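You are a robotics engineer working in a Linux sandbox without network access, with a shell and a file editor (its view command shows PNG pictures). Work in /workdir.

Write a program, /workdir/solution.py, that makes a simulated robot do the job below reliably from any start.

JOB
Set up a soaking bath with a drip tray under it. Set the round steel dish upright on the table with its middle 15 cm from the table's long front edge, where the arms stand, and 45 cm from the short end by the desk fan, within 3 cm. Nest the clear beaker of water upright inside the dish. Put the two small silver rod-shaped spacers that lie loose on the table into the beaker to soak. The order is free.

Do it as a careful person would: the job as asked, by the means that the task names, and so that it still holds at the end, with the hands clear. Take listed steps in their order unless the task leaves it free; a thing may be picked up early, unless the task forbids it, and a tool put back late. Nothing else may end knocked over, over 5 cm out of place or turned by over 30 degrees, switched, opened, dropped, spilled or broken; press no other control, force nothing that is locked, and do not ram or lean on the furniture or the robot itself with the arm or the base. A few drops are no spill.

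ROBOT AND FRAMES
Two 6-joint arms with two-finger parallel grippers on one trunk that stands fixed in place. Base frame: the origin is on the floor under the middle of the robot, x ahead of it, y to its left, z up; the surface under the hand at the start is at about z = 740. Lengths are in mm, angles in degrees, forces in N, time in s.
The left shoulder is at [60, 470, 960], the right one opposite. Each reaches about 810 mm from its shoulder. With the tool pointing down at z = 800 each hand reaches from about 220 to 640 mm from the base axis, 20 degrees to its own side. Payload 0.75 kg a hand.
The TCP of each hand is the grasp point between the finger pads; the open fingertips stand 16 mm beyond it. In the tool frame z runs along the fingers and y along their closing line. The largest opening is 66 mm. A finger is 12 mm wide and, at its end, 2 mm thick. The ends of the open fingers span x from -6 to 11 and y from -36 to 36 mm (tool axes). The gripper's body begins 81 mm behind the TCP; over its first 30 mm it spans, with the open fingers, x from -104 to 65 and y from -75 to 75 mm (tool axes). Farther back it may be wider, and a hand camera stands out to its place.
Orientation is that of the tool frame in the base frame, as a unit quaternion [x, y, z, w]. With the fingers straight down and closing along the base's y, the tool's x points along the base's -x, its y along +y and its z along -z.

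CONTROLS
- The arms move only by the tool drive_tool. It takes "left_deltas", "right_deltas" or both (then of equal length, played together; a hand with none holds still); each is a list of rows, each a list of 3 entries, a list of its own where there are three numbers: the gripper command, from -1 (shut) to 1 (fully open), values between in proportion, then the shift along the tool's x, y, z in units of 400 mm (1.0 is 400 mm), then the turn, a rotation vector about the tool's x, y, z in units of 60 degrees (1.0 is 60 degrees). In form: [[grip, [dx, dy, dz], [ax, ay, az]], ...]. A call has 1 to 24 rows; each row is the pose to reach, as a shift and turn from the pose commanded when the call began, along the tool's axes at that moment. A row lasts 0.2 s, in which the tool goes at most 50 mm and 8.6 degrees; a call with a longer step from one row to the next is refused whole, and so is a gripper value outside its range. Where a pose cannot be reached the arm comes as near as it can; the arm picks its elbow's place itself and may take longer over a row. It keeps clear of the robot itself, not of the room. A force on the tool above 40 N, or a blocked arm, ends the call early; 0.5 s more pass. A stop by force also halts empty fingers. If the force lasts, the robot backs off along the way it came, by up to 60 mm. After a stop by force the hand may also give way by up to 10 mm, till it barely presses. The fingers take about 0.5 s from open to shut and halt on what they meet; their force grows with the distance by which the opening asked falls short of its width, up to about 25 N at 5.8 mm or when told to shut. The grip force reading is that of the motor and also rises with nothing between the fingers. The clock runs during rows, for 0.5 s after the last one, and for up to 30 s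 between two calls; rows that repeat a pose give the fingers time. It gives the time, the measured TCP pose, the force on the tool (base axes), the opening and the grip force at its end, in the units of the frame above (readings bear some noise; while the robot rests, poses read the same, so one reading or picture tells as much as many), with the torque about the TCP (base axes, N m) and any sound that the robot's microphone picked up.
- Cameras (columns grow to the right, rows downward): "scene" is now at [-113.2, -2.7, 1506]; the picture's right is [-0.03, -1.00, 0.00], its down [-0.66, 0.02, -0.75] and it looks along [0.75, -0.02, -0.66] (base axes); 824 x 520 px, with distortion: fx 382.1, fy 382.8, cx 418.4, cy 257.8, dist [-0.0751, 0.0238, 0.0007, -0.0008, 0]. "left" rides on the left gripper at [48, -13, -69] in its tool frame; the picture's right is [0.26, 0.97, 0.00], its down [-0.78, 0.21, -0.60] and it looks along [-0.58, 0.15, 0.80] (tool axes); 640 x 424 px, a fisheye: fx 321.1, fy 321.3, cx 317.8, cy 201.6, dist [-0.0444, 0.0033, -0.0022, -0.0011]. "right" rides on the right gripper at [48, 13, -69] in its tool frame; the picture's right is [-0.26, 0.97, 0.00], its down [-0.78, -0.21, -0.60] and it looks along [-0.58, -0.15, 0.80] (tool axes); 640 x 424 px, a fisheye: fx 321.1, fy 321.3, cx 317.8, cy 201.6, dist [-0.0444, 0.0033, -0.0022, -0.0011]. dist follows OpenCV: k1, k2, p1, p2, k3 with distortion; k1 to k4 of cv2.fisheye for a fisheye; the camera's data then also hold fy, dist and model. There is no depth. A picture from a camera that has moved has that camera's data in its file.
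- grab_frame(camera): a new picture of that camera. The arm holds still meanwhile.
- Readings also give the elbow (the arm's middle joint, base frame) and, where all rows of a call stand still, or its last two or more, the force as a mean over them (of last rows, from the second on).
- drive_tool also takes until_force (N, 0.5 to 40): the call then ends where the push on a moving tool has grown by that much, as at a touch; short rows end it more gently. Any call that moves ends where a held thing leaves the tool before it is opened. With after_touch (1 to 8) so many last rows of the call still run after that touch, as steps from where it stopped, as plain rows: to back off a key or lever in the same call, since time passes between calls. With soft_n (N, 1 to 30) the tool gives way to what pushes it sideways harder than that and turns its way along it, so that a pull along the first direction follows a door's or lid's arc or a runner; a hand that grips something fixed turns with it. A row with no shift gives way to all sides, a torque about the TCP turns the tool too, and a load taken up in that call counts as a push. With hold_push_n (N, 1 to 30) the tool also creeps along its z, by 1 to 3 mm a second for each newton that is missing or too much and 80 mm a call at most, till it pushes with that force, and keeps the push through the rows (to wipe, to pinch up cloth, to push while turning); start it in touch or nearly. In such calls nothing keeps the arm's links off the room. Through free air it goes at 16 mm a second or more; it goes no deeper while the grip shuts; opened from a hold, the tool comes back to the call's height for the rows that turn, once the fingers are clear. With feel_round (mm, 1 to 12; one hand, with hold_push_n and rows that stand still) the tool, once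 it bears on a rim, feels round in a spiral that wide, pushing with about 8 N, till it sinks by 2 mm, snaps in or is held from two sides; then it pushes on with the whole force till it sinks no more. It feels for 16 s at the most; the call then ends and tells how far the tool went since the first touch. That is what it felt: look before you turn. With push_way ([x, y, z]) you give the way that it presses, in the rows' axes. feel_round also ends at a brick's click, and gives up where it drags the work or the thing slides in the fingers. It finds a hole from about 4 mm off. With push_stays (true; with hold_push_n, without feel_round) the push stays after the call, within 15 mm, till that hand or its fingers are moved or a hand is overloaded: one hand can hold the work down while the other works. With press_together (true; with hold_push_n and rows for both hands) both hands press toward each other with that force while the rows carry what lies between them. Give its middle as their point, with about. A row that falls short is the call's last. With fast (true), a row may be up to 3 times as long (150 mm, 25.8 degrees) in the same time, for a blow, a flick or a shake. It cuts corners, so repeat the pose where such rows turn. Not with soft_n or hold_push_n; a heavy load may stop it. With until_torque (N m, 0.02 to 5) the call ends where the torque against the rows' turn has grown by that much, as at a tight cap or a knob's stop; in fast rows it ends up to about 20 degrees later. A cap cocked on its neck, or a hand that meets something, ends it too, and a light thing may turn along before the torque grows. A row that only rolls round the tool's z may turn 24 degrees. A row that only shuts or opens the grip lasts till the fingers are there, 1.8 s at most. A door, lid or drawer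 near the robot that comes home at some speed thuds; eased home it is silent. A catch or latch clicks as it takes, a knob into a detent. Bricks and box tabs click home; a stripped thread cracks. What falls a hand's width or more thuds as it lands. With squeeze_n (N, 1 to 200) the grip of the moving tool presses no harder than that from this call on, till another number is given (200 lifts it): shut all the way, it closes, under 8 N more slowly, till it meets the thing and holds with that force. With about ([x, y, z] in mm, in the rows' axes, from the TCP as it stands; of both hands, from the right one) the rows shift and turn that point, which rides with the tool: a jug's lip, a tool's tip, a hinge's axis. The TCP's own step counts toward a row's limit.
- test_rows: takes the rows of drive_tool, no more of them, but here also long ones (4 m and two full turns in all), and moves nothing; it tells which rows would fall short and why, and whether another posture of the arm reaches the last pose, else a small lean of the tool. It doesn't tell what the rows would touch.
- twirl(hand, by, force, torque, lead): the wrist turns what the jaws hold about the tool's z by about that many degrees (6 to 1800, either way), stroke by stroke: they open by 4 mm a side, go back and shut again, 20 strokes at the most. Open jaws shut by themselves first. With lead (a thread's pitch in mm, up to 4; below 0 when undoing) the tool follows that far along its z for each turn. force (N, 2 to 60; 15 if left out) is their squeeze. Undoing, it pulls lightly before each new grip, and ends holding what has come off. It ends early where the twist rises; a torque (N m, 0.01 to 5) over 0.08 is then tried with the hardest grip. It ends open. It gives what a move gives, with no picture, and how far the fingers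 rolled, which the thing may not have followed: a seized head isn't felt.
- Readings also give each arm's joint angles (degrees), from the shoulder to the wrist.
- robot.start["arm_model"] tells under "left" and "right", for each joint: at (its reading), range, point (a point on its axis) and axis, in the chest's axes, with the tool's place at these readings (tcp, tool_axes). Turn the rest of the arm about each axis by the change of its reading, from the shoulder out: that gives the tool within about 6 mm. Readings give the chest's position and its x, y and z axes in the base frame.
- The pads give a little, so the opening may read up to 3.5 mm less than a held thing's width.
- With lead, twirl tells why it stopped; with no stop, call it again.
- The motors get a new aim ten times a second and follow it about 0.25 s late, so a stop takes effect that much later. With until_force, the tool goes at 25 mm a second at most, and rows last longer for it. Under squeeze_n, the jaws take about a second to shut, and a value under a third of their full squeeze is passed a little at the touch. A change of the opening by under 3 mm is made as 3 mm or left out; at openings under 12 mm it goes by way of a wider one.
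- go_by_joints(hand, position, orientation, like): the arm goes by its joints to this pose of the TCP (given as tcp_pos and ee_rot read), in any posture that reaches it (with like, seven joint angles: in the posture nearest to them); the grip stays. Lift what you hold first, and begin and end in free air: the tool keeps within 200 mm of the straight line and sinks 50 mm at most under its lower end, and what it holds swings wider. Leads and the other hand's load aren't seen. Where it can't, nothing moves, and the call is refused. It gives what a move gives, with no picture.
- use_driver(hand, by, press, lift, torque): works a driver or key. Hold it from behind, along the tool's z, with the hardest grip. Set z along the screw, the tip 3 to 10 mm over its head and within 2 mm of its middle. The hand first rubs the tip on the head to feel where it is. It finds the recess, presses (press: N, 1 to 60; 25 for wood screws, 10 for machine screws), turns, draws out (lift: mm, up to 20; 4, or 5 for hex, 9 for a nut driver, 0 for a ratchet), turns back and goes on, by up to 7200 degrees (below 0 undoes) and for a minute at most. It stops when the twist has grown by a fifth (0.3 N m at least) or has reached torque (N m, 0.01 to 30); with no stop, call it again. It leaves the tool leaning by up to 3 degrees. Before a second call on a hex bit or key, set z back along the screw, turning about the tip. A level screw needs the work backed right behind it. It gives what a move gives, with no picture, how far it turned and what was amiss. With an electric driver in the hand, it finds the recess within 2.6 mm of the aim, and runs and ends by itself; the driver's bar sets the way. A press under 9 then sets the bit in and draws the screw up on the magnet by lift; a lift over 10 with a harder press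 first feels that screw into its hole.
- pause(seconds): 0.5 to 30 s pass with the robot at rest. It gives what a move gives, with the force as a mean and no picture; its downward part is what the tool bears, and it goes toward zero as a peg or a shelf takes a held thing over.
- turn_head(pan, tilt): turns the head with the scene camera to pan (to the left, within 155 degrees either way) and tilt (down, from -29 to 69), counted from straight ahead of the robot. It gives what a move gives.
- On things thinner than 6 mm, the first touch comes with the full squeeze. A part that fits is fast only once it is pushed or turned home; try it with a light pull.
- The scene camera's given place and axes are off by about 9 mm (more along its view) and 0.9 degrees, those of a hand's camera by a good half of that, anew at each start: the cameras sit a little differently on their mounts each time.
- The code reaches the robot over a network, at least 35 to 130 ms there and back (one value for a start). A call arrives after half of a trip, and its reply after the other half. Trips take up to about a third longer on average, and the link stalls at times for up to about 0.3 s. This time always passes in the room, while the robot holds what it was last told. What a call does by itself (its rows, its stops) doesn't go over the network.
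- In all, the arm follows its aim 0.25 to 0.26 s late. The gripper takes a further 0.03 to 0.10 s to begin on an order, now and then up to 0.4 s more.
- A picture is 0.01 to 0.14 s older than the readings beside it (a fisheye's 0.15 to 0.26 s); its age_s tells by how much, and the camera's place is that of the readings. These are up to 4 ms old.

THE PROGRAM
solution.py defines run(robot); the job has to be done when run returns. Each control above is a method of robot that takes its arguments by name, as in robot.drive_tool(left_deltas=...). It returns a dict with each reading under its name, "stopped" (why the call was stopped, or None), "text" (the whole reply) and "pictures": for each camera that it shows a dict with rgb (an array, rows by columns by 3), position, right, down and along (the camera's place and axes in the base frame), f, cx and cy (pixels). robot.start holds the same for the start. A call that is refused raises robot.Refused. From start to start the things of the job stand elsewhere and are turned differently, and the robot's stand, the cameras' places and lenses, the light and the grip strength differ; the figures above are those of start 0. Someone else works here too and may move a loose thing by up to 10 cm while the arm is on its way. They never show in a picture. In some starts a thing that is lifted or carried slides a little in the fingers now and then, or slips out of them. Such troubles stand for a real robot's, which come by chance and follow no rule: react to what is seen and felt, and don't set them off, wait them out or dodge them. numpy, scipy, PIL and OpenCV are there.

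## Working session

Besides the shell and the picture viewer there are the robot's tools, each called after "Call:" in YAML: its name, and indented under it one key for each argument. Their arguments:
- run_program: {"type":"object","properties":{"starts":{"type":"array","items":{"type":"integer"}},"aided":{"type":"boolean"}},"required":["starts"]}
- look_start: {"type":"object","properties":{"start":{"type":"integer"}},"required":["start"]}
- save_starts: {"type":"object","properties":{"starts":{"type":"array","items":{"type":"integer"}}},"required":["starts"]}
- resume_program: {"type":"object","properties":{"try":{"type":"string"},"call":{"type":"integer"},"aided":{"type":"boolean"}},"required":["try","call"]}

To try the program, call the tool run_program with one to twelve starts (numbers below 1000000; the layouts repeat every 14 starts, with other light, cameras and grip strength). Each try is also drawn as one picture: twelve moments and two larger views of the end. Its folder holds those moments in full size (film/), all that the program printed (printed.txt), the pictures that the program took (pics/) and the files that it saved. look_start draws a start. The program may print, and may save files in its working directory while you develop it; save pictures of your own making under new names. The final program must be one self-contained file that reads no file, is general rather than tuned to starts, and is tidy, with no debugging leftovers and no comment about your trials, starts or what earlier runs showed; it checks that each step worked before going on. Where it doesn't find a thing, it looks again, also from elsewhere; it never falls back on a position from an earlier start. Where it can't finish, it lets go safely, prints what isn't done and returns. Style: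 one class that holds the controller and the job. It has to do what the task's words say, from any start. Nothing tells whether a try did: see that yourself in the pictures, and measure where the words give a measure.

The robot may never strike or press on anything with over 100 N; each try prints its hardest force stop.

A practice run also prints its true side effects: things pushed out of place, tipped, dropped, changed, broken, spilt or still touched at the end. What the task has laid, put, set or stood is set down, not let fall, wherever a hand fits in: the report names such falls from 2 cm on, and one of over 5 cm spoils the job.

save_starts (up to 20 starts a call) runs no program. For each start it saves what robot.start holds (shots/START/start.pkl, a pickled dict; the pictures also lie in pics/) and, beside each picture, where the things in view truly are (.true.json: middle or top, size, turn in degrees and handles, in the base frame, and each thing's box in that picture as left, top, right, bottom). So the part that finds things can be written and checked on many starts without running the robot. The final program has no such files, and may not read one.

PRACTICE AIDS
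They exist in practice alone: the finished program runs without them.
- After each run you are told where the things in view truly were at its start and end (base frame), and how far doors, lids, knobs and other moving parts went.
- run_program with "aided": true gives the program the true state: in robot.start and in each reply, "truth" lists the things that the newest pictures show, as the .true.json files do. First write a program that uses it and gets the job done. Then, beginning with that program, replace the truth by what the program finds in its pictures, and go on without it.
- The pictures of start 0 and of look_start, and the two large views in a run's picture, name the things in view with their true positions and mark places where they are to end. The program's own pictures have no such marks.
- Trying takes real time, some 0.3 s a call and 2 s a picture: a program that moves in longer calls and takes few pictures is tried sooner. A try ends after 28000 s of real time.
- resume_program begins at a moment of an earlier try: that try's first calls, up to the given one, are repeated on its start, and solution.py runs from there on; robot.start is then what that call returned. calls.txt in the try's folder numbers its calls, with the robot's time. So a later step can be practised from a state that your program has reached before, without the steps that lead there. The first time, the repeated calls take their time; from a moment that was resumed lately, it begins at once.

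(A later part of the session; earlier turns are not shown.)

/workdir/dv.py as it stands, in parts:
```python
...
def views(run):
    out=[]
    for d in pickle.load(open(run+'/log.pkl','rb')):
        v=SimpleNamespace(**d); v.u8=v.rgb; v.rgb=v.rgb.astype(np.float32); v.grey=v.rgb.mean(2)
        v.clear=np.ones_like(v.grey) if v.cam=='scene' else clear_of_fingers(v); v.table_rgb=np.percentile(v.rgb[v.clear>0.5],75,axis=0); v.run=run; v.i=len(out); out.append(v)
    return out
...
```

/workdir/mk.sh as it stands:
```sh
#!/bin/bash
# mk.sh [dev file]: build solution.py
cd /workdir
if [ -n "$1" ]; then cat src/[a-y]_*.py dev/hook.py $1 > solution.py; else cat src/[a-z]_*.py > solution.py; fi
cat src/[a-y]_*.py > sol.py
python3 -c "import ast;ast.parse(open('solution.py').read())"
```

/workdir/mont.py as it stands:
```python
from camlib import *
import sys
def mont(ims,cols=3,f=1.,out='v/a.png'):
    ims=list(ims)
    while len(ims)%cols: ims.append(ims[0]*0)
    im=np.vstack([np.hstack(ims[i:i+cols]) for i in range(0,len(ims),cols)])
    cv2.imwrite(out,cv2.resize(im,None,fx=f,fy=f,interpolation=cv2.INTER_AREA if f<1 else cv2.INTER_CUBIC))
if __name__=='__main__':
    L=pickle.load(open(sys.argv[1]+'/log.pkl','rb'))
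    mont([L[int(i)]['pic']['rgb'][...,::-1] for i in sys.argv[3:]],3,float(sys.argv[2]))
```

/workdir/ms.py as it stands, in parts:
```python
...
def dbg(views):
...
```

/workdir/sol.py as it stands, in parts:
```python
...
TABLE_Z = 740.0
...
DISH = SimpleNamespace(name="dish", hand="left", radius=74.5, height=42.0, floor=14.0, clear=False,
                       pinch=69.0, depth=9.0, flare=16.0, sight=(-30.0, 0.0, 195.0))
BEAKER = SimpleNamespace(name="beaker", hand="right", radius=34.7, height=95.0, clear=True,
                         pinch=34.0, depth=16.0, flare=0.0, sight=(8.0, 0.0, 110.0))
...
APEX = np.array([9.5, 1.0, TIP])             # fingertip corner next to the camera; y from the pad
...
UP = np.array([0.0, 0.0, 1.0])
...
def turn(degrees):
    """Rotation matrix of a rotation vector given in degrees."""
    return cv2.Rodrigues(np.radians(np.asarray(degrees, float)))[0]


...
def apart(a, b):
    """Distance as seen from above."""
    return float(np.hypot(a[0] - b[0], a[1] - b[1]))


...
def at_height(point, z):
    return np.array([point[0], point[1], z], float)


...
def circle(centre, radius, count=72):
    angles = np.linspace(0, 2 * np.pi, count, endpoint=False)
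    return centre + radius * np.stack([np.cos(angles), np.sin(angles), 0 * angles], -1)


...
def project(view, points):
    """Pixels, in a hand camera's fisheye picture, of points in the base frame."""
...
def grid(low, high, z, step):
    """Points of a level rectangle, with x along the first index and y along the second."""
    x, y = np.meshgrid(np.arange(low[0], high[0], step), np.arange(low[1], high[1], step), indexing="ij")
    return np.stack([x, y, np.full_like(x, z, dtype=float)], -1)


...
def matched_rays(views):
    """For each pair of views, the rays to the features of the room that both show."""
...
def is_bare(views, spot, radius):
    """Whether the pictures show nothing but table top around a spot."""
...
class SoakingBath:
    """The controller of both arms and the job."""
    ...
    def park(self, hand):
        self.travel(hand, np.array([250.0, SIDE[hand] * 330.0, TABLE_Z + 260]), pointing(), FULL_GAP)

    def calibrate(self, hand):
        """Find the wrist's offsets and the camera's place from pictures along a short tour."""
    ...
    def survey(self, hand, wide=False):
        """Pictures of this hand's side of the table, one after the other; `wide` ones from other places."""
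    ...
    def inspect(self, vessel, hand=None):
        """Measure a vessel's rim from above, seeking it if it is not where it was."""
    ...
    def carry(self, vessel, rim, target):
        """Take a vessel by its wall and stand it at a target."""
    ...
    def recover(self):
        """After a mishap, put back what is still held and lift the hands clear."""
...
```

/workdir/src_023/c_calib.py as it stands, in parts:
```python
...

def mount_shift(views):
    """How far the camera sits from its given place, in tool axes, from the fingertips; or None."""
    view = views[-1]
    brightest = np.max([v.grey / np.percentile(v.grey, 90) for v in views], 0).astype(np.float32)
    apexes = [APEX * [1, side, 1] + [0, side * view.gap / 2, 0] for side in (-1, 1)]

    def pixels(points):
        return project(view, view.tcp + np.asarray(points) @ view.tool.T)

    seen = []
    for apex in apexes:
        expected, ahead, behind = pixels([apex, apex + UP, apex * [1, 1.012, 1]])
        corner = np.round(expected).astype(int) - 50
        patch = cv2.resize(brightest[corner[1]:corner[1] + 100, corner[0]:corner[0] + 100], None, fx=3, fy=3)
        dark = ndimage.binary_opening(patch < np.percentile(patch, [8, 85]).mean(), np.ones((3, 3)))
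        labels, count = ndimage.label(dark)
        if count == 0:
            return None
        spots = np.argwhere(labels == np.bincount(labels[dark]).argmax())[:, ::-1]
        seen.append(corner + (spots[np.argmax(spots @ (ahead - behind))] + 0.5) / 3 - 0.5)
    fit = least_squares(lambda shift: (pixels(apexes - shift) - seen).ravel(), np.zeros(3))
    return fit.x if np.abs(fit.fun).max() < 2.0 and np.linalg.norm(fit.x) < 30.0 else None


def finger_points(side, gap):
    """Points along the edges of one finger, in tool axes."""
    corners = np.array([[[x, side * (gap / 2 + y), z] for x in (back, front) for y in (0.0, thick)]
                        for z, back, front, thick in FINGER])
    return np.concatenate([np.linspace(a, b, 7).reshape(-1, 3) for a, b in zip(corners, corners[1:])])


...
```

View /workdir/v/a.png

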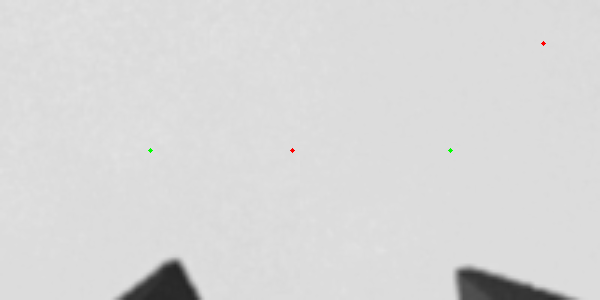

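```bash
cd /workdir && cat > ms2.py <<'EOF'
from dv import *
from ms import dbg
def new(views,H=80,P=2):
    view = views[-1]
    brightest = np.max([v.grey / np.percentile(v.grey, 90) for v in views], 0).astype(np.float32)
    apexes = [APEX * [1, side, 1] + [0, side * view.gap / 2, 0] for side in (-1, 1)]
    def pixels(points):
        return project(view, view.tcp + np.asarray(points) @ view.tool.T)
    seen = []; ims=[]; ex=[]
    for apex in apexes:
        expected, ahead, behind = pixels([apex, apex + UP, apex * [1, 1.012, 1]])
        corner = np.round(expected).astype(int) - [60,50]
        patch = cv2.resize(brightest[corner[1]:corner[1] + 150, corner[0]:corner[0] + 120], None, fx=3, fy=3)
        dark = ndimage.binary_opening(patch < np.percentile(patch, [P, 85]).mean(), np.ones((3, 3)))
        labels, count = ndimage.label(dark)
        spots = np.argwhere(labels == np.bincount(labels[dark]).argmax())[:, ::-1]
        b=spots[np.argmax(spots @ (ahead - behind))]
        seen.append(corner + (b + 0.5) / 3 - 0.5); ex.append(expected)
        im=cv2.cvtColor(np.clip(patch*220,0,255).astype(np.uint8),cv2.COLOR_GRAY2BGR); cv2.circle(im,tuple(int(x) for x in b),4,(0,0,255),-1); ims.append(im)
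    fit = least_squares(lambda shift: (pixels(apexes - shift) - seen).ravel(), np.zeros(3))
    return fit.x, fit.fun, np.array(seen), ims, np.array(ex)
def twist_stats(views):
    pairs = matched_rays(views)
    def misses(x):
        slack = x[3:].reshape(-1, 6)
        turns = [turn(x[:3] @ view.wrist + 0.2 * s[:3]) for view, s in zip(views, slack)]
        places = [view.tcp + t @ (view.pos - view.tcp) + 0.7 * s[3:] for view, t, s in zip(views, turns, slack)]
        out = []
        for i, j, first, second in pairs:
            normal = np.cross(places[i] - places[j], first @ turns[i].T)
            normal /= np.linalg.norm(normal, axis=1, keepdims=True)
            out.append((normal * (second @ turns[j].T)).sum(1) / 0.002)
        return np.concatenate(out)
    x = np.zeros(3 + 6 * len(views))
    prior = np.r_[np.full(3, 1 / 6.0), np.ones(len(x) - 3)]
    for reach in (25.0, 16.0, 10.0, 6.0, 4.0, 2.5, 1.7, 1.2, 1.2, 1.2, 1.2, 1.2):
        weights = 1.2 / (reach + misses(x) ** 2 / reach)
        x = least_squares(lambda y: np.r_[weights * misses(y), prior * y], x, max_nfev=6).x
    return x[:3],len(pairs),(np.abs(misses(x)) < 1.5).sum(),len(misses(x)),round(np.abs(x[3:]).max(),1)
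if __name__=='__main__':
  for run in sorted(glob.glob('runs/0*/log.pkl')):
    run=run[:-8]
    if int(run[5:8])<12: continue
    try: W=views(run)
    except Exception as e: continue
    for cam in ('left','right'):
        C=[v for v in W if v.cam==cam and v.tag=='calibrate'][:4]
        if len(C)==4:
            x0,f0,s0,_=dbg(C); x,f,s,_,ex=new(C)
            print(run[6:],cam[0],x,'d',x-x0,'res %.1f'%np.abs(f).max(),'off',np.round(s-ex).ravel(),twist_stats(C))
EOF
python3 ms2.py
```

```text
13_start12 l [ 5.6 -1.3 -0.8] d [ 0.1 -0.   0.1] res 1.9 off [ 3. 15. -5. 16.] (array([ 1.5,  1.9, -2.9]), 6, np.int64(425), 659, np.float64(1.3))
13_start12 r [ 4.8 -3.4  0.3] d [0. 0. 0.] res 1.3 off [15. 12. 12. 12.] (array([ 0.6, -0.5,  3.3]), 6, np.int64(264), 433, np.float64(0.7))
13_start13 l [  6.   -1.8 -10.9] d [-0.1 -0.   0.1] res 0.1 off [ 12.   5. -11.  -1.] (array([-2.5,  2.1, -0.7]), 6, np.int64(424), 652, np.float64(0.8))
13_start13 r [-5.2 -6.9 -0.7] d [ 0.  0. -0.] res 0.0 off [ 13. -20.  19. -21.] (array([-0.8, -1. ,  2.9]), 6, np.int64(243), 410, np.float64(0.8))
13_start15 l [-3.7 -2.1 -0.9] d [ 0.2  0.  -0.1] res 0.9 off [  9. -12.   9.  -8.] (array([-2. ,  1.8, -2.6]), 6, np.int64(413), 651, np.float64(0.9))
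13_start15 r [ 3.2 -2.5 -0.3] d [ 0.1  0.  -0. ] res 0.6 off [11.  6.  9.  7.] (array([ 1.4, -0.8, -3.5]), 6, np.int64(435), 606, np.float64(0.3))
13_start19 l [-6.6  5.3 -0.3] d [ 0.1 -0.   0. ] res 1.5 off [-14. -25.  -7. -21.] (array([ 1.6, -1.9,  2.6]), 6, np.int64(567), 851, np.float64(0.6))
13_start19 r [ 1.9  0.5 -5.3] d [-0.1 -0.1  0.1] res 0.8 off [ 6. -2. -6. -1.] (array([-4.1, -0.7, -2.3]), 6, np.int64(529), 738, np.float64(1.0))
13_start6 l [-1.1 -0.9  2.2] d [-0.3  0.   0.3] res 0.8 off [ 1. -1.  5.  2.] (array([-1.2,  1.5, -3.1]), 6, np.int64(517), 683, np.float64(0.7))
13_start6 r [ 0.2 -1.  -2. ] d [-0.  -0.1  0.1] res 1.1 off [ 4. -4.  1. -1.] (array([-2.8,  0.3, -1.9]), 6, np.int64(311), 472, np.float64(0.6))
13_start7 l [  7.9   7.7 -15. ] d [-0.  -0.1  0.2] res 0.6 off [-11.   1. -39.  -7.] (array([ 2.2, -1.7, -4.1]), 6, np.int64(571), 820, np.float64(1.2))
13_start7 r [ 3.7 -1.3 -2.7] d [ 0.1  0.  -0. ] res 0.1 off [10.  4.  3.  7.] (array([ 0.5,  2.1, -0.2]), 6, np.int64(475), 651, np.float64(0.7))
14_start100 l [ 15.9   2.8 -10.8] d [ 0.6  0.  -0.1] res 24.6 off [  2.   6. -39.  44.] (array([-2.7,  1.3,  1.1]), 6, np.int64(360), 602, np.float64(1.1))
14_start100 r [ 4.2 -4.  -8. ] d [-0.1 -0.1  0.2] res 0.8 off [22. -3.  6.  1.] (array([-1.3, -0.3,  0.9]), 6, np.int64(291), 453, np.float64(0.7))
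14_start101 l [ 2.8 -0.8  0.7] d [-0.3  0.   0.4] res 0.2 off [ 1. 10. -1.  9.] (array([-5.4, -0.3,  1.3]), 6, np.int64(738), 977, np.float64(1.4))
14_start101 r [ 5.1  9.5 -7.2] d [-0.1 -0.1  0.2] res 0.7 off [-11.   9. -33.  12.] (array([ 0.2, -1.5,  1.5]), 6, np.int64(623), 782, np.float64(0.8))
14_start102 l [  7.8   5.9 -11.5] d [-0.4  0.   0.5] res 1.2 off [ -9.   4. -33.  -1.] (array([3.8, 1.8, 0.1]), 6, np.int64(337), 514, np.float64(0.7))
14_start102 r [-0.5  7.4  2.2] d [-0.2 -0.1  0.2] res 0.9 off [-22.   9. -23.   5.] (array([-2. , -1.2, -1.4]), 6, np.int64(293), 468, np.float64(0.8))
14_start103 l [-1.3 -2.   2.4] d [-0.1 -0.   0.1] res 1.2 off [ 5. -1.  9.  3.] (array([ 1.6, -1.9,  1.9]), 6, np.int64(743), 972, np.float64(1.0))
14_start103 r [-3.8  1.2  1. ] d [-0.  -0.1  0.1] res 0.4 off [ -9.  -7.  -5. -10.] (array([-4.4, -0.7, -2.1]), 6, np.int64(475), 653, np.float64(0.8))
14_start104 l [  4.1  -0.8 -11.3] d [-0.  -0.1  0.2] res 0.7 off [ 11.  -1. -12.  -5.] (array([-1.2,  2. , -3.3]), 6, np.int64(635), 857, np.float64(0.8))
14_start104 r [-7.3 -1.5 10. ] d [ 0.1  0.  -0. ] res 0.4 off [-15.  -4.  14. -12.] (array([-2.4,  0.4, -1.4]), 6, np.int64(316), 483, np.float64(0.6))
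14_start105 l [-0.   0.5 -6.6] d [ 0.  -0.1  0.2] res 1.1 off [ 5. -9. -7. -9.] (array([ 2.4, -1.1, -4.4]), 6, np.int64(624), 831, np.float64(0.7))
14_start105 r [ 1.   5.9 -4. ] d [-0.  -0.1  0.1] res 0.3 off [-10.   1. -22.   2.] (array([0.2, 1.7, 0.3]), 6, np.int64(322), 519, np.float64(0.7))
14_start106 l [ 4.6  1.2 -1.1] d [-0.2 -0.1  0.2] res 0.6 off [ -4.  11. -10.  10.] (array([-3.3, -1.1,  1.7]), 6, np.int64(543), 785, np.float64(0.6))
14_start106 r [0.9 1.3 6.2] d [ 0.1  0.  -0. ] res 1.3 off [-8. 15.  2. 10.] (array([2.4, 0.6, 1.4]), 6, np.int64(456), 657, np.float64(0.9))
14_start107 l [ 3.6 -1.4 -2.6] d [-0.2  0.1  0.3] res 1.0 off [ 6.  7. -3.  7.] (array([-4.3,  0.8, -2.6]), 6, np.int64(584), 814, np.float64(1.0))
14_start107 r [ 6.7 -3.1 -1.6] d [ 0.1  0.  -0. ] res 0.1 off [18. 12. 10. 16.] (array([-1.7, -1.8,  1.5]), 6, np.int64(313), 514, np.float64(0.4))
14_start108 l [-1.7 -1.6  5.6] d [-0.1 -0.   0.1] res 0.8 off [ 0.  2. 12.  7.] (array([-1. ,  0.8, -2.7]), 6, np.int64(377), 587, np.float64(0.4))
14_start108 r [10.1  7.7 -7.9] d [-0.2 -0.1  0.3] res 0.1 off [ -1.  17. -26.  24.] (array([ 5.9, -0.6,  1.8]), 6, np.int64(278), 448, np.float64(0.8))
14_start109 l [ 7.9  1.  -2.3] d [-0.1 -0.   0.2] res 0.7 off [ -4.  19. -14.  16.] (array([ 3.3, -0.3,  0.2]), 6, np.int64(601), 848, np.float64(0.8))
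14_start109 r [ 3.1  3.2 -1.3] d [-0.1 -0.1  0.1] res 0.9 off [ -3.   9. -10.   9.] (array([ 1. ,  0.8, -1.1]), 6, np.int64(619), 793, np.float64(0.7))
14_start110 l [ 4.  -5.  -5.9] d [-0.  -0.1  0.4] res 0.4 off [19.  7.  2.  5.] (array([ 1.9,  1.5, -2.6]), 6, np.int64(307), 583, np.float64(1.2))
14_start110 r [-3.3 -0.7  1.3] d [-0.  -0.1  0.1] res 0.6 off [-4. -8.  2. -9.] (array([ 0.7, -0.4,  2.3]), 6, np.int64(274), 463, np.float64(0.3))
14_start111 l [-4.3  8.2  1.6] d [-0.2  0.   0.3] res 1.0 off [-26. -17. -16. -15.] (array([-2.5,  1.7, -0.5]), 6, np.int64(329), 569, np.float64(1.0))
14_start111 r [-3.9  1.7  2.3] d [ 0.1  0.  -0. ] res 0.9 off [-11.  -4.  -5.  -9.] (array([-1. , -1. ,  3.4]), 6, np.int64(282), 466, np.float64(0.8))
20_start112 l [ 2.2  0.3 -5.8] d [-0.1 -0.   0.2] res 0.6 off [ 4. -1. -8. -3.] (array([-4.2, -1.1,  2.7]), 6, np.int64(735), 980, np.float64(0.7))
20_start112 r [-0.9 -2.1 -1. ] d [ 0.1  0.  -0. ] res 0.9 off [ 6. -5.  5. -6.] (array([ 0.7, -1.3,  1.2]), 6, np.int64(584), 777, np.float64(0.9))
20_start113 l [-3.   6.   1.2] d [ 0.1 -0.   0.1] res 0.5 off [-19. -12. -12. -11.] (array([-2.2,  2. , -2.2]), 6, np.int64(452), 711, np.float64(1.0))
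20_start113 r [ 12.7  -1.3 -11.2] d [-0.  -0.1  0.2] res 1.0 off [27. 14. -1. 21.] (array([ 1.8, -1.2, -3.6]), 6, np.int64(390), 597, np.float64(0.7))
20_start114 l [ 4.8 -1.5 -5. ] d [-0.1 -0.   0.2] res 0.4 off [ 8.  9. -6.  6.] (array([-2. ,  1.2,  0.8]), 6, np.int64(356), 637, np.float64(0.6))
20_start114 r [ 13.1  -6.  -10.9] d [ 0.1  0.  -0. ] res 0.8 off [38. 12. 12. 20.] (array([-1.4, -0.5,  1.2]), 6, np.int64(231), 416, np.float64(0.8))
20_start115 l [ 2.4  0.2 -2.1] d [ 0.  -0.   0.1] res 0.8 off [ 1.  4. -6.  3.] (array([-5.2, -0.2,  1.5]), 6, np.int64(702), 934, np.float64(1.2))
20_start115 r [ 7.7  6.2 -3.2] d [ 0.1 -0.1  0.1] res 1.6 off [ -3.  20. -19.  21.] (array([ 0.2, -2. ,  1.4]), 6, np.int64(689), 888, np.float64(0.4))
20_start116 l [ 9.  -2.8 -6.5] d [-0.   0.1  0.2] res 0.7 off [11. 19. -9. 15.] (array([ 3.8,  2. , -0.6]), 6, np.int64(298), 481, np.float64(0.6))
20_start116 r [ 3.8 -1.2 -2. ] d [ 0.  -0.   0.2] res 0.3 off [10.  6.  3.  8.] (array([-2.1, -1.3, -1.4]), 6, np.int64(315), 494, np.float64(0.6))
20_start117 l [-5.8 -1.3  0.7] d [-0.   0.1  0.2] res 0.3 off [  6. -16.  11. -13.] (array([ 1.4, -2. ,  1.8]), 6, np.int64(576), 856, np.float64(1.0))
20_start117 r [-1.5 -2.1 -1.7] d [-0.  -0.1  0.1] res 0.8 off [ 5. -7.  4. -9.] (array([-4.3, -0.3, -1.6]), 6, np.int64(517), 679, np.float64(1.0))
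20_start118 l [-1.9 -4.6 -7.1] d [-0.1 -0.   0.2] res 0.4 off [ 21. -11.   8. -12.] (array([-1.3,  1.7, -3.8]), 6, np.int64(572), 759, np.float64(0.9))
20_start118 r [2.8 1.  2.5] d [-0.  -0.1  0.1] res 0.9 off [-2. 11.  0. 13.] (array([-2.8,  0.3, -1.8]), 6, np.int64(356), 545, np.float64(0.6))
20_start119 l [13.7  1.1 -8.6] d [ 0.2 -0.   0.1] res 1.0 off [ -0.  26. -25.  20.] (array([ 2.4, -1.2, -4.3]), 6, np.int64(430), 680, np.float64(0.7))
20_start119 r [ 1.4 -3.1 -0.2] d [-0.3 -0.1  0.2] res 1.7 off [11.  3. 10.  1.] (array([0.6, 1.5, 0.4]), 6, np.int64(430), 608, np.float64(0.9))
20_start120 l [ 3.9 -2.5 -3.5] d [-0.  -0.   0.2] res 0.1 off [ 9.  9. -1.  6.] (array([-3.7, -1.4,  1.6]), 6, np.int64(404), 706, np.float64(0.7))
20_start120 r [ 4.4 -5.  -1.2] d [ 0.1  0.  -0. ] res 0.3 off [19.  6. 16.  8.] (array([2.8, 1.4, 1.2]), 6, np.int64(386), 563, np.float64(0.7))
20_start121 l [ 7.  -0.2 -9.3] d [-0.3  0.1  0.3] res 0.2 off [  6.   9. -15.   3.] (array([-4.2,  1. , -2.7]), 6, np.int64(357), 618, np.float64(1.1))
20_start121 r [ 13.8  -2.3 -18.4] d [-0.2 -0.   0.3] res 0.4 off [36.  3. -5. 17.] (array([-2.5, -1.8,  1.8]), 6, np.int64(330), 515, np.float64(0.5))
20_start122 l [-1.3  2.1  0.3] d [-0.2  0.1  0.3] res 0.4 off [-7. -5. -4. -4.] (array([-1.1,  0.2, -3. ]), 6, np.int64(285), 519, np.float64(0.4))
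20_start122 r [-6.3  1.3 -0.1] d [-0.  -0.1  0.1] res 0.2 off [-11. -15.  -7. -19.] (array([ 6. , -1.1,  1.6]), 6, np.int64(272), 481, np.float64(1.6))
20_start123 l [0.2 5.3 2.6] d [-0.3 -0.1  0.3] res 0.5 off [-20.   0. -13.   1.] (array([3.8, 0. , 0.1]), 6, np.int64(744), 970, np.float64(0.8))
20_start123 r [ 5.   6.1 -6.2] d [ 0.1  0.  -0. ] res 0.6 off [ -4.   8. -22.  10.] (array([ 1.4,  1.3, -1.2]), 6, np.int64(545), 743, np.float64(1.0))
35_start150 r [12.5  1.2  3. ] d [17.5 12.1  4.6] res 1.4 off [10. 39.  3. 41.] (array([ 6.6, -0.1,  2.3]), 6, np.int64(292), 461, np.float64(1.0))
```

```bash
cd /workdir && cat > ms3.py <<'EOF'
from ms2 import *
W=views('runs/014_start100'); C=[v for v in W if v.cam=='left' and v.tag=='calibrate']; print(len(C))
out=[]
for n in range(4,len(C)+1):
    x,f,s,ims,ex=new(C[:n]); print(x,f,s-ex); out+=ims
cv2.imwrite('v/a.png',cv2.resize(np.hstack(out),None,fx=.7,fy=.7))
EOF
python3 ms3.py
```

```text
5
[ 15.9   2.8 -10.8] [ -4.7  23.6   6.2 -24.6] [[  1.6   5.5]
 [-38.8  43.9]]
[ 0.8 -1.   1.6] [ 0.  -0.3 -0.1  0.3] [[1.3 5.2]
 [3.1 5. ]]
```

View /workdir/v/a.png

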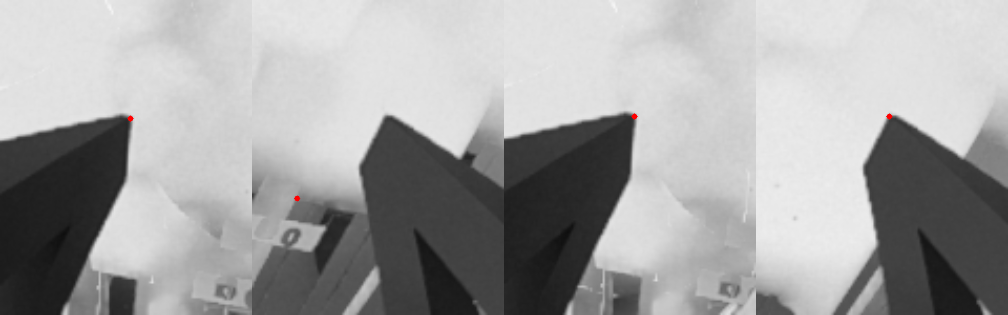

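```bash
cd /workdir && python3 - <<'EOF'
s=open('src/c_calib.py').read()
a=s.index('def mount_shift'); b=s.index('def finger_points')
new='''def fingertip(image, expected, ahead, reach):
    """The pixel of the largest dark shape near an expected pixel that lies farthest ahead."""
    corner = np.maximum(np.round(expected).astype(int) - reach, 0)
    patch = cv2.resize(image[corner[1]:corner[1] + 2 * reach, corner[0]:corner[0] + 2 * reach], None, fx=3, fy=3)
    dark = ndimage.binary_opening(patch <= np.percentile(patch, [3, 85]).mean(), np.ones((3, 3)))
    labels = ndimage.label(dark)[0]
    spots = np.argwhere(labels == np.bincount(labels[dark]).argmax())[:, ::-1]
    return corner + (spots[np.argmax(spots @ ahead)] + 0.5) / 3 - 0.5


def mount_shift(views):
    """How far the camera sits from its given place, in tool axes, from the fingertips; or None."""
    view = views[-1]
    brightest = np.max([v.grey / np.percentile(v.grey, 90) for v in views], 0).astype(np.float32)
    apexes = np.array([APEX * [1, side, 1] + [0, side * view.gap / 2, 0] for side in (-1, 1)])

    def pixels(points):
        return project(view, view.tcp + points @ view.tool.T)

    aheads = pixels(apexes + UP) - pixels(apexes * [1, 1.012, 1])
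    for reach in (50, 70, 90):
        seen = [fingertip(brightest, expected, ahead, reach) for expected, ahead in zip(pixels(apexes), aheads)]
        fit = least_squares(lambda shift: (pixels(apexes - shift) - seen).ravel(), np.zeros(3))
        within = np.abs(seen - pixels(apexes)).max() < reach - 5
        if within and np.abs(fit.fun).max() < 3.0 and np.linalg.norm(fit.x) < 35.0:
            return fit.x
    return None


'''
open('src/c_calib.py','w').write(s[:a]+new+s[b:])
EOF
./mk.sh; cat > ms4.py <<'EOF'
from dv import *
from ms import dbg
import copy
for run in sorted(glob.glob('runs/0*/log.pkl')):
    run=run[:-8]
    if int(run[5:8])<12: continue
    try: W=views(run)
    except Exception as e: continue
    for cam in ('left','right'):
        C=[v for v in W if v.cam==cam and v.tag=='calibrate']
        if len(C)>=4:
            x0,f0,s0,_=dbg(C); x=mount_shift(C[:4])
            # the same pictures shifted, as with a camera that sits farther off
            res=[]
            for dx,dy in ((0,45),(0,-45),(40,0),(-40,0),(30,30),(-30,-30)):
                D=[copy.copy(v) for v in C]
                for v in D: v.matrix=v.matrix.copy(); v.matrix[:2,2]-=(dx,dy)
                y=mount_shift(D)
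                if y is None: res.append('-')
                else:
                    v=D[-1]; ap=np.array([APEX*[1,s,1]+[0,s*v.gap/2,0] for s in(-1,1)])
                    ref=project(C[-1],v.tcp+(ap-mount_shift(C))@v.tool.T); got=project(v,v.tcp+(ap-y)@v.tool.T)
                    res.append('%.0f'%np.abs(ref-got).max())
            print(run[6:],cam[0],None if x is None else x-x0,*res)
EOF
python3 ms4.py; cat dev/probe4.py
```

```text
13_start12 l [-0.1 -0.   0.1] - 2 2 - 0 1
13_start12 r [0. 0. 0.] 2 1 2 3 2 3
13_start13 l [0. 0. 0.] 2 1 2 2 0 1
13_start13 r [0. 0. 0.] 1 1 3 - 2 -
13_start15 l [0. 0. 0.] 2 1 4 - 0 2
13_start15 r [ 0.1  0.  -0. ] 3 1 2 2 2 3
13_start19 l [ 0.1 -0.  -0. ] 1 1 4 - 1 -
13_start19 r [-0.1 -0.1  0.2] 2 1 2 3 2 3
13_start6 l [0. 0. 0.] 2 1 3 - 1 2
13_start6 r [0. 0. 0.] 1 1 3 - 2 -
13_start7 l [ 0.1 -0.  -0. ] 1 0 2 2 1 2
13_start7 r [0. 0. 0.] 2 1 2 2 2 3
14_start100 l None 2 1 3 2 0 2
14_start100 r [0. 0. 0.] 1 0 2 3 2 3
14_start101 l [-0.3  0.1  0.2] 2 1 3 2 1 2
14_start101 r [-0.2 -0.1  0.2] - 2 2 3 - 4
14_start102 l [-0.1 -0.   0.1] 1 1 2 2 0 2
14_start102 r [-0.1  0.   0.1] - 2 - 3 - -
14_start103 l [0. 0. 0.] 3 1 3 - 0 2
14_start103 r [ 0.1  0.  -0. ] 2 2 3 3 3 -
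14_start104 l [0. 0. 0.] 2 1 3 2 1 1
14_start104 r [0. 0. 0.] 2 1 - 3 2 -
14_start105 l [-0.1 -0.   0.1] 2 1 3 - 1 2
14_start105 r [0. 0. 0.] 2 1 2 - 2 -
14_start106 l [0. 0. 0.] 2 1 2 2 0 1
14_start106 r [0. 0. 0.] - 1 - 3 - 4
14_start107 l [-0.1 -0.   0.1] 2 1 2 2 0 1
14_start107 r [0. 0. 0.] 2 1 2 2 2 3
14_start108 l [0. 0. 0.] 3 1 3 - 0 2
14_start108 r [-0.1  0.   0.1] - 2 2 2 3 -
14_start109 l [-0.1 -0.   0.1] - 1 2 2 0 1
14_start109 r [-0.1 -0.1  0.1] - 1 2 3 3 4
14_start110 l [ 0.  -0.   0.1] 8 2 3 2 0 1
14_start110 r [0. 0. 0.] 3 1 2 - 2 -
14_start111 l [-0.1  0.1  0.1] 1 1 3 - 1 -
14_start111 r [0. 0. 0.] - 1 - 3 - 4
20_start112 l [-0.1 -0.   0.1] 2 1 3 2 0 2
20_start112 r [0. 0. 0.] 1 1 - 3 2 3
20_start113 l [ 0.1 -0.  -0. ] 2 1 3 2 1 2
20_start113 r [-0.1 -0.1  0.2] 2 1 1 2 2 3
20_start114 l [ 0.1  0.  -0. ] 2 1 2 2 1 1
20_start114 r [ 0.1  0.  -0. ] 1 1 1 2 1 2
20_start115 l [0. 0. 0.] 2 1 3 2 0 2
20_start115 r [ 0.  -0.1  0.1] - 2 - 2 3 4
20_start116 l [0. 0. 0.] 2 1 2 2 0 1
20_start116 r [0. 0. 0.] 2 1 2 3 2 3
20_start117 l [ 0.1  0.  -0. ] 2 1 - 3 1 2
20_start117 r [0. 0. 0.] 2 1 - 3 - 4
20_start118 l [0. 0. 0.] 2 1 - 3 0 2
20_start118 r [-0.2 -0.1  0.1] 2 1 2 - 3 -
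20_start119 l [ 0.1 -0.  -0. ] - 1 2 1 2 1
20_start119 r [-0.2 -0.1  0.1] 2 1 - 3 - 3
20_start120 l [0. 0. 0.] 2 1 2 2 0 1
20_start120 r [ 0.1  0.  -0. ] 2 1 2 2 2 3
20_start121 l [-0.3  0.1  0.3] 2 1 2 2 1 1
20_start121 r [-0.1 -0.1  0.2] 1 1 1 2 1 3
20_start122 l [0. 0. 0.] 2 1 3 2 0 2
20_start122 r [0. 0. 0.] 2 1 3 - 2 -
20_start123 l [-0.1 -0.   0.1] 2 1 3 - 0 2
20_start123 r [ 0.1  0.  -0. ] 2 1 2 3 3 3
35_start150 r [12.8 14.8  8.8] - 2 1 2 - 3
class Stop(BaseException): pass
def run(robot):
    job = SoakingBath(robot)
    drive = job.drive
    def spy(hand, aims):
        ok = drive(hand, aims)
        if job.held and job.held.name == "beaker":
            r = job.reading
            if len(aims) > 5:
                print("rows", [np.round(p, 1).tolist() for p, _ in aims], [round(float(np.linalg.norm(turn_of(q @ aims[0][1].T))), 1) for _, q in aims])
            b = [t for t in r["truth"] if "beaker" in t["name"]]
            print(r["time"], r["right_tcp_pos"], r["right_finger_gap"], b and (b[0]["centre"], b[0]["tilt"]))
        return ok
    job.drive = spy
    def stop():
        robot.grab_frame(camera="right")
        raise Stop
    job.let_go = stop
    try:
        job.run()
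    except Stop:
        pass
```

```bash
cd /workdir && cat > dev/probe5.py <<'EOF'
np.set_printoptions(precision=1,suppress=True,linewidth=200)
BEAKER.depth = DEPTH_
LIFT = LIFT_
def run(robot):
    job = SoakingBath(robot)
    T = lambda r,k: [t for t in r["truth"] if k in t["name"]]
    strip = T(robot.start,"strip")[0]["top"]
    job.corner = np.array([strip[0]-135, strip[1]+590, TABLE_Z]); job.goal = np.array([strip[0]+15, strip[1]+140, TABLE_Z])
    job.rims[DISH.name] = at_height(T(robot.start,"dish")[0]["centre"], 782)
    home = at_height(T(robot.start,"beaker")[0]["centre"], 835); job.rims[BEAKER.name] = home
    job.park("left"); job.calibrate("right")
    job.overview = list(job.survey("right"))
    drive = job.drive; trace=[]
    def spy(hand, aims):
        ok = drive(hand, aims)
        if job.held and job.held.name == "beaker":
            r = job.reading; b = T(r,"beaker")
            if b: trace.append("%.0f/%.0f/%.0f(%.1f)" % (b[0]["centre"][2]-787, r["right_tcp_pos"][2]-b[0]["centre"][2], b[0]["tilt"], r["right_finger_gap"]))
        return ok
    job.drive = spy
    rim = job.inspect(BEAKER)
    spots = grid((job.corner[0] + 70, -450), (job.corner[0] + 200, -130), 835., 25.0).reshape(-1, 3)
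    spots = [s for s in spots if is_bare(job.overview, s, 50.0) and apart(s, job.rims[DISH.name])>150]
    other = min(spots, key=lambda s: abs(apart(s, home)-100))
    for k in range(N_):
        trace.clear()
        try:
            job.recover()
            rim = job.inspect(BEAKER)
            job.carry(BEAKER, rim, other if apart(rim.centre,home)<apart(rim.centre,other) else home)
        except RuntimeError as e: print("mishap", e)
        print(k, *trace)
    job.recover(); job.park("right")
EOF
cat > mkp.sh <<'EOF'
#!/bin/bash
cd /workdir; (cat sol.py; echo "DEPTH_, LIFT_, N_ = $1, $2, $3"; cat dev/probe5.py) > solution.py
EOF
chmod +x mkp.sh; ./mkp.sh 16. 22. 8
```

```text
(no output)
```

Call:
run_program:
  starts: [149,117,118]
  aided: true

```text
start 149: the program ran to its end; ended at 271 s after 180 calls; force stops 0; side effects: none; picture: runs/036_start149/film.png
truly, at the start (base frame, mm): steel parts dish middle [400.0, 150.0, 761.0], turned -90.0 degrees; table front strip top [385.0, -170.0, 740.0], turned -90.0 degrees; lab beaker middle [404.0, -186.0, 787.0], turned -138.0 degrees; 20 mm steel spacer middle [469.0, -310.0, 743.0], turned -160.0 degrees; 20 mm steel spacer middle [499.0, -123.0, 743.0], turned -128.0 degrees; cell tester button middle [556.0, -250.0, 763.0], slid to -0.0 (shut 0.0, open 2.0); green rechargeable cell middle [533.0, -355.0, 747.0], turned -95.0 degrees; orange cell tester middle [585.0, -250.0, 754.0], turned -90.0 degrees; kitchen scale tare button middle [525.0, 245.0, 759.0], slid to -0.0 (shut 0.0, open 2.0); blue rechargeable cell middle [575.0, -358.0, 747.0], turned -91.0 degrees; soldering iron middle [631.0, 50.0, 778.0], turned -90.0 degrees; sponge middle [580.0, 155.0, 756.0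]; blue memory card middle [540.0, -440.0, 741.0], turned -98.0 degrees; orange rechargeable cell middle [609.0, -361.0, 747.0], turned -87.0 degrees; green practice board middle [560.0, -120.0, 744.0], turned -84.0 degrees; soldering iron cord middle [592.0, -13.0, 748.0]
truly, at the end (base frame, mm): steel parts dish middle [400.0, 150.0, 761.0], turned -90.0 degrees; table front strip top [385.0, -170.0, 740.0], turned -90.0 degrees; lab beaker middle [406.0, -180.0, 787.0], turned -136.0 degrees; 20 mm steel spacer middle [469.0, -310.0, 743.0], turned -160.0 degrees; 20 mm steel spacer middle [499.0, -123.0, 743.0], turned -128.0 degrees; kitchen scale tare button middle [525.0, 245.0, 759.0], slid to -0.0 (shut 0.0, open 2.0); green rechargeable cell middle [533.0, -355.0, 747.0], turned -95.0 degrees; cell tester button middle [556.0, -250.0, 763.0], slid to -0.0 (shut 0.0, open 2.0); blue memory card middle [540.0, -440.0, 741.0], turned -98.0 degrees; blue rechargeable cell middle [575.0, -358.0, 747.0], turned -91.0 degrees; orange cell tester middle [585.0, -250.0, 754.0], turned -90.0 degrees; kitchen scale middle [611.0, 300.0, 749.0], turned -90.0 degrees; orange rechargeable cell middle [609.0, -361.0, 747.0], turned -87.0 degrees; sponge middle [580.0, 155.0, 756.0]
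truly, parts that move: cell tester button slides from 0 (shut) to 2 (open) mm: -0 at the start, -0 to -0 on the way, -0 at the end; kitchen scale tare button slides from 0 (shut) to 2 (open) mm: -0 at the start, -0 to -0 on the way, -0 at the end; soldering heat dial turns from 0 (shut) to 200 (open) degrees: 0 at the start, 0 to 0 on the way, 0 at the end; soldering station switch slides from 0 (shut) to 14 (open) mm: 0 at the start, 0 to 0 on the way, 0 at the end; card writer button slides from 0 (shut) to 2 (open) mm: -0 at the start, -0 to -0 on the way, -0 at the end
0 1/29/1(2.8) 22/29/1(2.8) 25/28/2(2.8) 19/28/2(2.8) 12/29/1(2.8) 6/29/1(2.8) 1/29/1(2.8) 1/28/1(2.8) 1/28/0(3.0) 1/28/0(3.0) 0/29/0(31.7)
1 0/30/0(4.4) 19/29/1(4.1) 20/30/1(4.1) 16/30/1(4.1) 9/30/1(4.1) 4/31/1(4.1) 1/30/1(4.1) 1/29/0(4.1) 1/29/0(4.1) 0/30/0(32.2)
2 1/30/1(3.0) 23/30/1(3.0) 23/29/2(3.0) 16/30/1(3.0) 11/30/1(3.0) 5/30/1(3.0) 4/30/2(3.0) 1/30/2(3.0) 1/30/2(3.0) 1/30/2(3.0) 0/31/0(32.0)
3 0/31/0(4.1) 20/31/1(4.1) 21/31/1(4.1) 10/36/2(4.1) 4/35/2(4.1) 1/35/1(4.1) 0/35/0(4.1) 0/35/0(4.1) 0/35/0(32.2)
4 1/30/1(2.8) 21/31/1(2.8) 25/31/1(2.8) 17/31/1(2.8) 10/31/1(2.8) 5/30/1(2.8) 1/30/1(2.8) 1/30/1(2.8) 1/30/1(2.8) 0/31/0(31.7)
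5 0/32/0(4.1) 11/44/2(4.1) 8/46/2(4.1) 1/46/2(4.1) 1/44/1(4.1) 1/44/0(4.1) 1/44/0(4.1) 0/44/0(32.2)
6 1/30/1(2.5) 9/40/2(2.5) 11/42/2(2.3) 3/43/2(2.3) 1/43/2(2.3) 1/41/0(2.3) 0/42/0(2.3) 0/42/0(2.3) 0/42/0(32.4)
7 0/32/0(4.1) 18/32/1(4.1) 20/32/1(4.1) 14/33/1(4.1) 10/33/1(4.1) 3/33/1(4.1) 1/32/1(4.1) 0/32/0(4.1) 0/32/0(4.1) 1/31/0(4.1) 0/32/0(32.2)

start 117: the program ran to its end; ended at 271 s after 184 calls; force stops 0; side effects: something was spilt; picture: runs/036_start117/film.png
truly, at the start (base frame, mm): steel parts dish middle [449.0, 69.0, 761.0], turned 167.0 degrees; table front strip top [435.0, -170.0, 740.0], turned -90.0 degrees; lab beaker middle [508.0, -239.0, 787.0], turned 165.0 degrees; 20 mm steel spacer middle [424.0, -248.0, 743.0], turned -22.0 degrees
truly, at the end (base frame, mm): steel parts dish middle [449.0, 69.0, 761.0], turned 167.0 degrees; table front strip top [435.0, -170.0, 740.0], turned -90.0 degrees; lab beaker middle [512.0, -234.0, 787.0], turned -178.0 degrees; 20 mm steel spacer middle [424.0, -248.0, 743.0], turned -22.0 degrees; green rechargeable cell middle [583.0, -355.0, 747.0], turned -95.0 degrees; kitchen scale tare button middle [575.0, 245.0, 759.0], slid to -0.0 (shut 0.0, open 2.0); blue memory card middle [590.0, -440.0, 741.0], turned -98.0 degrees
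truly, parts that move: kitchen scale tare button slides from 0 (shut) to 2 (open) mm: -0 at the start, -0 to -0 on the way, -0 at the end; soldering heat dial turns from 0 (shut) to 200 (open) degrees: 0 at the start, 0 to 0 on the way, 0 at the end; soldering station switch slides from 0 (shut) to 14 (open) mm: 0 at the start, 0 to 0 on the way, 0 at the end; cell tester button slides from 0 (shut) to 2 (open) mm: -0 at the start, -0 to -0 on the way, -0 at the end; card writer button slides from 0 (shut) to 2 (open) mm: -0 at the start, -0 to -0 on the way, -0 at the end; cell charger lid turns from 0 (shut) to 110 (open) degrees: -0 at the start, -0 to -0 on the way, -0 at the end
0 2/29/3(2.7) 19/30/2(2.7) 23/29/3(2.7) 20/31/2(2.7) 9/31/2(2.7) 4/30/2(2.7) 3/31/3(2.7) 2/30/3(2.7) 2/30/2(2.7) 2/30/2(2.7) 0/30/0(31.7)
1 1/30/0(4.0) 19/31/1(4.0) 10/41/2(3.8) 3/41/2(3.8) 1/40/1(3.8) 0/40/0(3.8) 1/39/0(3.8) 0/39/0(31.7)
2 1/29/0(2.5) 19/30/1(2.5) 20/30/1(2.5) 16/31/1(2.5) 11/30/1(2.5) 5/30/1(2.5) 1/30/1(2.5) 1/30/1(2.5) 1/30/1(2.5) 0/31/0(32.5)
3 1/29/0(3.8) 18/30/1(3.8) 24/29/1(3.8) 15/29/1(3.8) 9/29/1(3.8) 3/29/1(3.8) 1/28/1(3.8) 1/28/0(3.8) 1/28/0(3.8) 1/28/0(4.0) 0/28/0(31.9)
4 1/29/0(2.7) 20/30/0(2.7) 21/30/0(2.5) 14/30/0(2.7) 9/30/0(2.5) 3/30/0(2.5) 1/30/0(2.5) 1/29/0(2.5) 1/30/0(2.5) 0/30/0(31.5)
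5 1/29/0(4.2) 19/30/1(4.2) 25/29/1(4.2) 15/29/1(4.2) 3/29/1(4.2) 1/29/1(4.2) 1/28/1(4.2) 1/28/1(4.2) 1/28/1(4.2) 0/26/0(32.1)
6 1/28/0(3.2) 17/30/1(3.2) 21/29/0(3.2) 18/30/1(3.2) 7/30/1(3.2) 1/30/1(3.2) 1/29/0(3.2) 0/30/0(3.2) 0/30/0(3.2) 0/29/0(32.3)
7 1/31/1(4.0) 19/32/1(4.0) 21/31/1(4.0) 16/30/1(4.0) 11/30/2(4.0) 5/31/1(4.0) 1/31/1(4.0) 1/30/1(4.0) 1/30/1(4.0) 1/30/1(4.0) 0/30/0(31.9)

start 118: the program ran to its end; ended at 261 s after 188 calls; force stops 0; side effects: none; picture: runs/036_start118/film.png
truly, at the start (base frame, mm): steel parts dish middle [381.0, 143.0, 761.0], turned -80.0 degrees; table front strip top [385.0, -170.0, 740.0], turned -90.0 degrees; lab beaker middle [293.0, -244.0, 787.0], turned 91.0 degrees; 20 mm steel spacer middle [362.0, -144.0, 743.0], turned -120.0 degrees; 20 mm steel spacer middle [486.0, -214.0, 743.0], turned 161.0 degrees; soldering iron middle [631.0, 50.0, 778.0], turned -90.0 degrees; kitchen scale tare button middle [525.0, 245.0, 759.0], slid to -0.0 (shut 0.0, open 2.0); sponge middle [580.0, 155.0, 756.0]; soldering iron cord middle [592.0, -13.0, 748.0]; soldering iron rest middle [618.0, 50.0, 761.0], turned -90.0 degrees; green practice board middle [560.0, -120.0, 744.0], turned -84.0 degrees; cell tester button middle [556.0, -250.0, 763.0], slid to -0.0 (shut 0.0, open 2.0); kitchen scale middle [611.0, 300.0, 749.0], turned -90.0 degrees
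truly, at the end (base frame, mm): steel parts dish middle [381.0, 143.0, 761.0], turned -80.0 degrees; table front strip top [385.0, -170.0, 740.0], turned -90.0 degrees; lab beaker middle [297.0, -245.0, 787.0], turned 125.0 degrees; 20 mm steel spacer middle [362.0, -144.0, 743.0], turned -120.0 degrees; 20 mm steel spacer middle [486.0, -214.0, 743.0], turned 161.0 degrees; green rechargeable cell middle [533.0, -355.0, 747.0], turned -95.0 degrees; kitchen scale tare button middle [525.0, 245.0, 759.0], slid to -0.0 (shut 0.0, open 2.0); cell tester button middle [556.0, -250.0, 763.0], slid to -0.0 (shut 0.0, open 2.0); blue memory card middle [540.0, -440.0, 741.0], turned -98.0 degrees; blue rechargeable cell middle [575.0, -358.0, 747.0], turned -91.0 degrees; orange cell tester middle [585.0, -250.0, 754.0], turned -90.0 degrees; orange rechargeable cell middle [609.0, -361.0, 747.0], turned -87.0 degrees; kitchen scale middle [611.0, 300.0, 749.0], turned -90.0 degrees; black memory card middle [600.0, -440.0, 741.0], turned -84.0 degrees
truly, parts that move: kitchen scale tare button slides from 0 (shut) to 2 (open) mm: -0 at the start, -0 to -0 on the way, -0 at the end; cell tester button slides from 0 (shut) to 2 (open) mm: -0 at the start, -0 to -0 on the way, -0 at the end; soldering heat dial turns from 0 (shut) to 200 (open) degrees: 0 at the start, 0 to 0 on the way, 0 at the end; soldering station switch slides from 0 (shut) to 14 (open) mm: 0 at the start, 0 to 0 on the way, 0 at the end; card writer button slides from 0 (shut) to 2 (open) mm: -0 at the start, -0 to -0 on the way, -0 at the end
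0 1/32/0(4.1) 22/33/0(4.1) 22/32/1(4.1) 17/32/1(4.1) 10/32/1(4.1) 5/32/1(4.1) 1/32/1(4.1) 1/32/0(4.1) 0/32/0(4.1) 1/31/0(4.1) 0/31/0(32.2)
1 1/32/0(4.1) 19/33/1(4.1) 12/44/1(4.1) 6/43/1(4.1) 1/43/0(4.1) 0/44/0(4.1) 0/44/0(4.1) 0/44/0(31.8)
2 2/30/3(3.0) 23/30/2(3.0) 22/30/2(3.0) 19/29/2(3.0) 12/30/2(3.0) 6/30/2(3.0) 2/30/2(3.0) 1/30/2(3.0) 1/30/1(3.0) 1/30/2(3.0) 0/31/0(31.8)
3 1/30/2(3.7) 22/30/2(3.7) 26/29/2(3.7) 17/30/2(3.7) 12/30/2(3.7) 6/30/2(3.7) 2/29/2(3.7) 1/30/1(3.7) 1/30/0(4.1) 1/30/1(4.1) 0/30/0(31.8)
4 1/31/0(3.3) 22/31/1(3.3) 23/31/1(3.3) 18/31/1(3.3) 11/31/1(3.3) 5/31/1(3.3) 1/31/1(3.3) 0/31/0(3.3) 0/31/0(3.3) 0/31/0(3.3) 0/31/0(32.6)
5 1/32/1(2.6) 21/32/0(2.6) 24/32/1(2.6) 16/32/1(2.6) 10/32/1(2.6) 5/32/1(2.6) 1/32/1(2.6) 1/32/0(2.6) 0/32/0(2.6) 1/32/0(2.6) 0/32/0(31.8)
6 0/34/0(4.4) 21/34/1(4.1) 21/34/1(4.1) 17/34/1(4.1) 11/33/1(4.1) 5/34/1(4.1) 1/34/1(4.1) 0/34/0(4.4) 0/33/0(4.1) 0/34/0(4.1) 0/33/0(32.2)
7 0/31/0(3.7) 21/30/1(3.7) 25/30/1(3.7) 17/30/1(3.7) 11/31/1(3.7) 6/30/1(3.7) 1/31/1(3.7) 1/30/0(3.7) 0/30/0(3.7) 0/31/0(3.7) 0/30/0(31.8)
```

```bash
cd /workdir && cat > solution.py <<'EOF'
def run(robot):
    print(robot.start["time"], robot.start["right_tcp_pos"], robot.start["right_finger_gap"])
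EOF
sed -n 20,85p runs/036_start117/calls.txt | cut -c1-150
```

```text
20 25.2 s drive_tool
21 25.3 s grab_frame
22 27.8 s drive_tool
23 27.9 s grab_frame
24 30.0 s drive_tool
25 30.1 s grab_frame
26 33.7 s drive_tool
27 34.9 s drive_tool
28 35.0 s grab_frame
29 36.5 s drive_tool
30 37.7 s drive_tool
31 37.8 s grab_frame
32 39.9 s drive_tool
33 41.3 s drive_tool
34 42.8 s drive_tool
35 44.0 s drive_tool
36 46.4 s drive_tool
37 47.8 s drive_tool
38 49.0 s drive_tool
39 50.3 s drive_tool
40 51.7 s drive_tool
41 53.1 s drive_tool
42 54.1 s drive_tool
43 55.6 s drive_tool
44 57.6 s drive_tool
45 61.0 s drive_tool
46 61.1 s grab_frame
47 65.1 s drive_tool
48 66.3 s drive_tool
49 66.4 s grab_frame
50 67.8 s drive_tool
51 68.0 s grab_frame
52 70.1 s drive_tool
53 71.5 s drive_tool
54 72.9 s drive_tool
55 75.5 s drive_tool
56 76.8 s drive_tool
57 78.2 s drive_tool
58 79.6 s drive_tool
59 80.6 s drive_tool
60 82.0 s drive_tool
61 84.0 s drive_tool
62 87.9 s drive_tool
63 88.0 s grab_frame
64 91.6 s drive_tool
65 92.8 s drive_tool
66 92.9 s grab_frame
67 94.4 s drive_tool
68 94.5 s grab_frame
69 96.6 s drive_tool
70 98.0 s drive_tool
71 99.4 s drive_tool
72 101.8 s drive_tool
73 103.0 s drive_tool
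74 104.5 s drive_tool
75 105.9 s drive_tool
76 107.1 s drive_tool
77 108.3 s drive_tool
78 109.3 s drive_tool
79 110.8 s drive_tool
80 112.8 s drive_tool
81 114.0 s drive_tool
82 117.4 s drive_tool
83 117.5 s grab_frame
84 121.5 s drive_tool
85 122.7 s drive_tool
```

Call:
resume_program:
  try: "036_start117"
  call: 54

```text
start 117: the program ran to its end; ended at 73 s after 0 calls; force stops 0; side effects: beaker is still touched; picture: runs/037_start117/film.png
truly, at the start (base frame, mm): steel parts dish middle [449.0, 69.0, 761.0], turned 167.0 degrees; table front strip top [435.0, -170.0, 740.0], turned -90.0 degrees; lab beaker middle [508.0, -239.0, 787.0], turned 165.0 degrees; 20 mm steel spacer middle [424.0, -248.0, 743.0], turned -22.0 degrees
truly, at the end (base frame, mm): steel parts dish middle [449.0, 69.0, 761.0], turned 167.0 degrees; table front strip top [435.0, -170.0, 740.0], turned -90.0 degrees; lab beaker middle [475.0, -142.0, 806.0], turned 173.0 degrees; 20 mm steel spacer middle [424.0, -248.0, 743.0], turned -22.0 degrees; green practice board middle [610.0, -120.0, 744.0], turned -84.0 degrees; orange cell tester middle [635.0, -250.0, 754.0], turned -90.0 degrees; green rechargeable cell middle [583.0, -355.0, 747.0], turned -95.0 degrees; soldering iron cord middle [642.0, -13.0, 748.0]; blue rechargeable cell middle [625.0, -358.0, 747.0], turned -91.0 degrees; soldering iron middle [681.0, 50.0, 778.0], turned -90.0 degrees; orange rechargeable cell middle [659.0, -361.0, 747.0], turned -87.0 degrees; soldering iron rest middle [668.0, 50.0, 761.0], turned -90.0 degrees; blue memory card middle [590.0, -440.0, 741.0], turned -98.0 degrees; purple rechargeable cell middle [701.0, -364.0, 747.0], turned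 -83.0 degrees; black memory card middle [650.0, -440.0, 741.0], turned -84.0 degrees; soldering heat dial middle [804.0, -97.0, 814.0], turned to 0.0 degrees (shut 0.0, open 200.0)
truly, parts that move: kitchen scale tare button slides from 0 (shut) to 2 (open) mm: -0 at the start, -0 to -0 on the way, -0 at the end; soldering heat dial turns from 0 (shut) to 200 (open) degrees: 0 at the start, 0 to 0 on the way, 0 at the end; soldering station switch slides from 0 (shut) to 14 (open) mm: 0 at the start, 0 to 0 on the way, 0 at the end; card writer button slides from 0 (shut) to 2 (open) mm: -0 at the start, -0 to -0 on the way, -0 at the end; cell charger lid turns from 0 (shut) to 110 (open) degrees: -0 at the start, -0 to -0 on the way, -0 at the end
72.9 [443.9, -159.1, 836.8] 4.0
```

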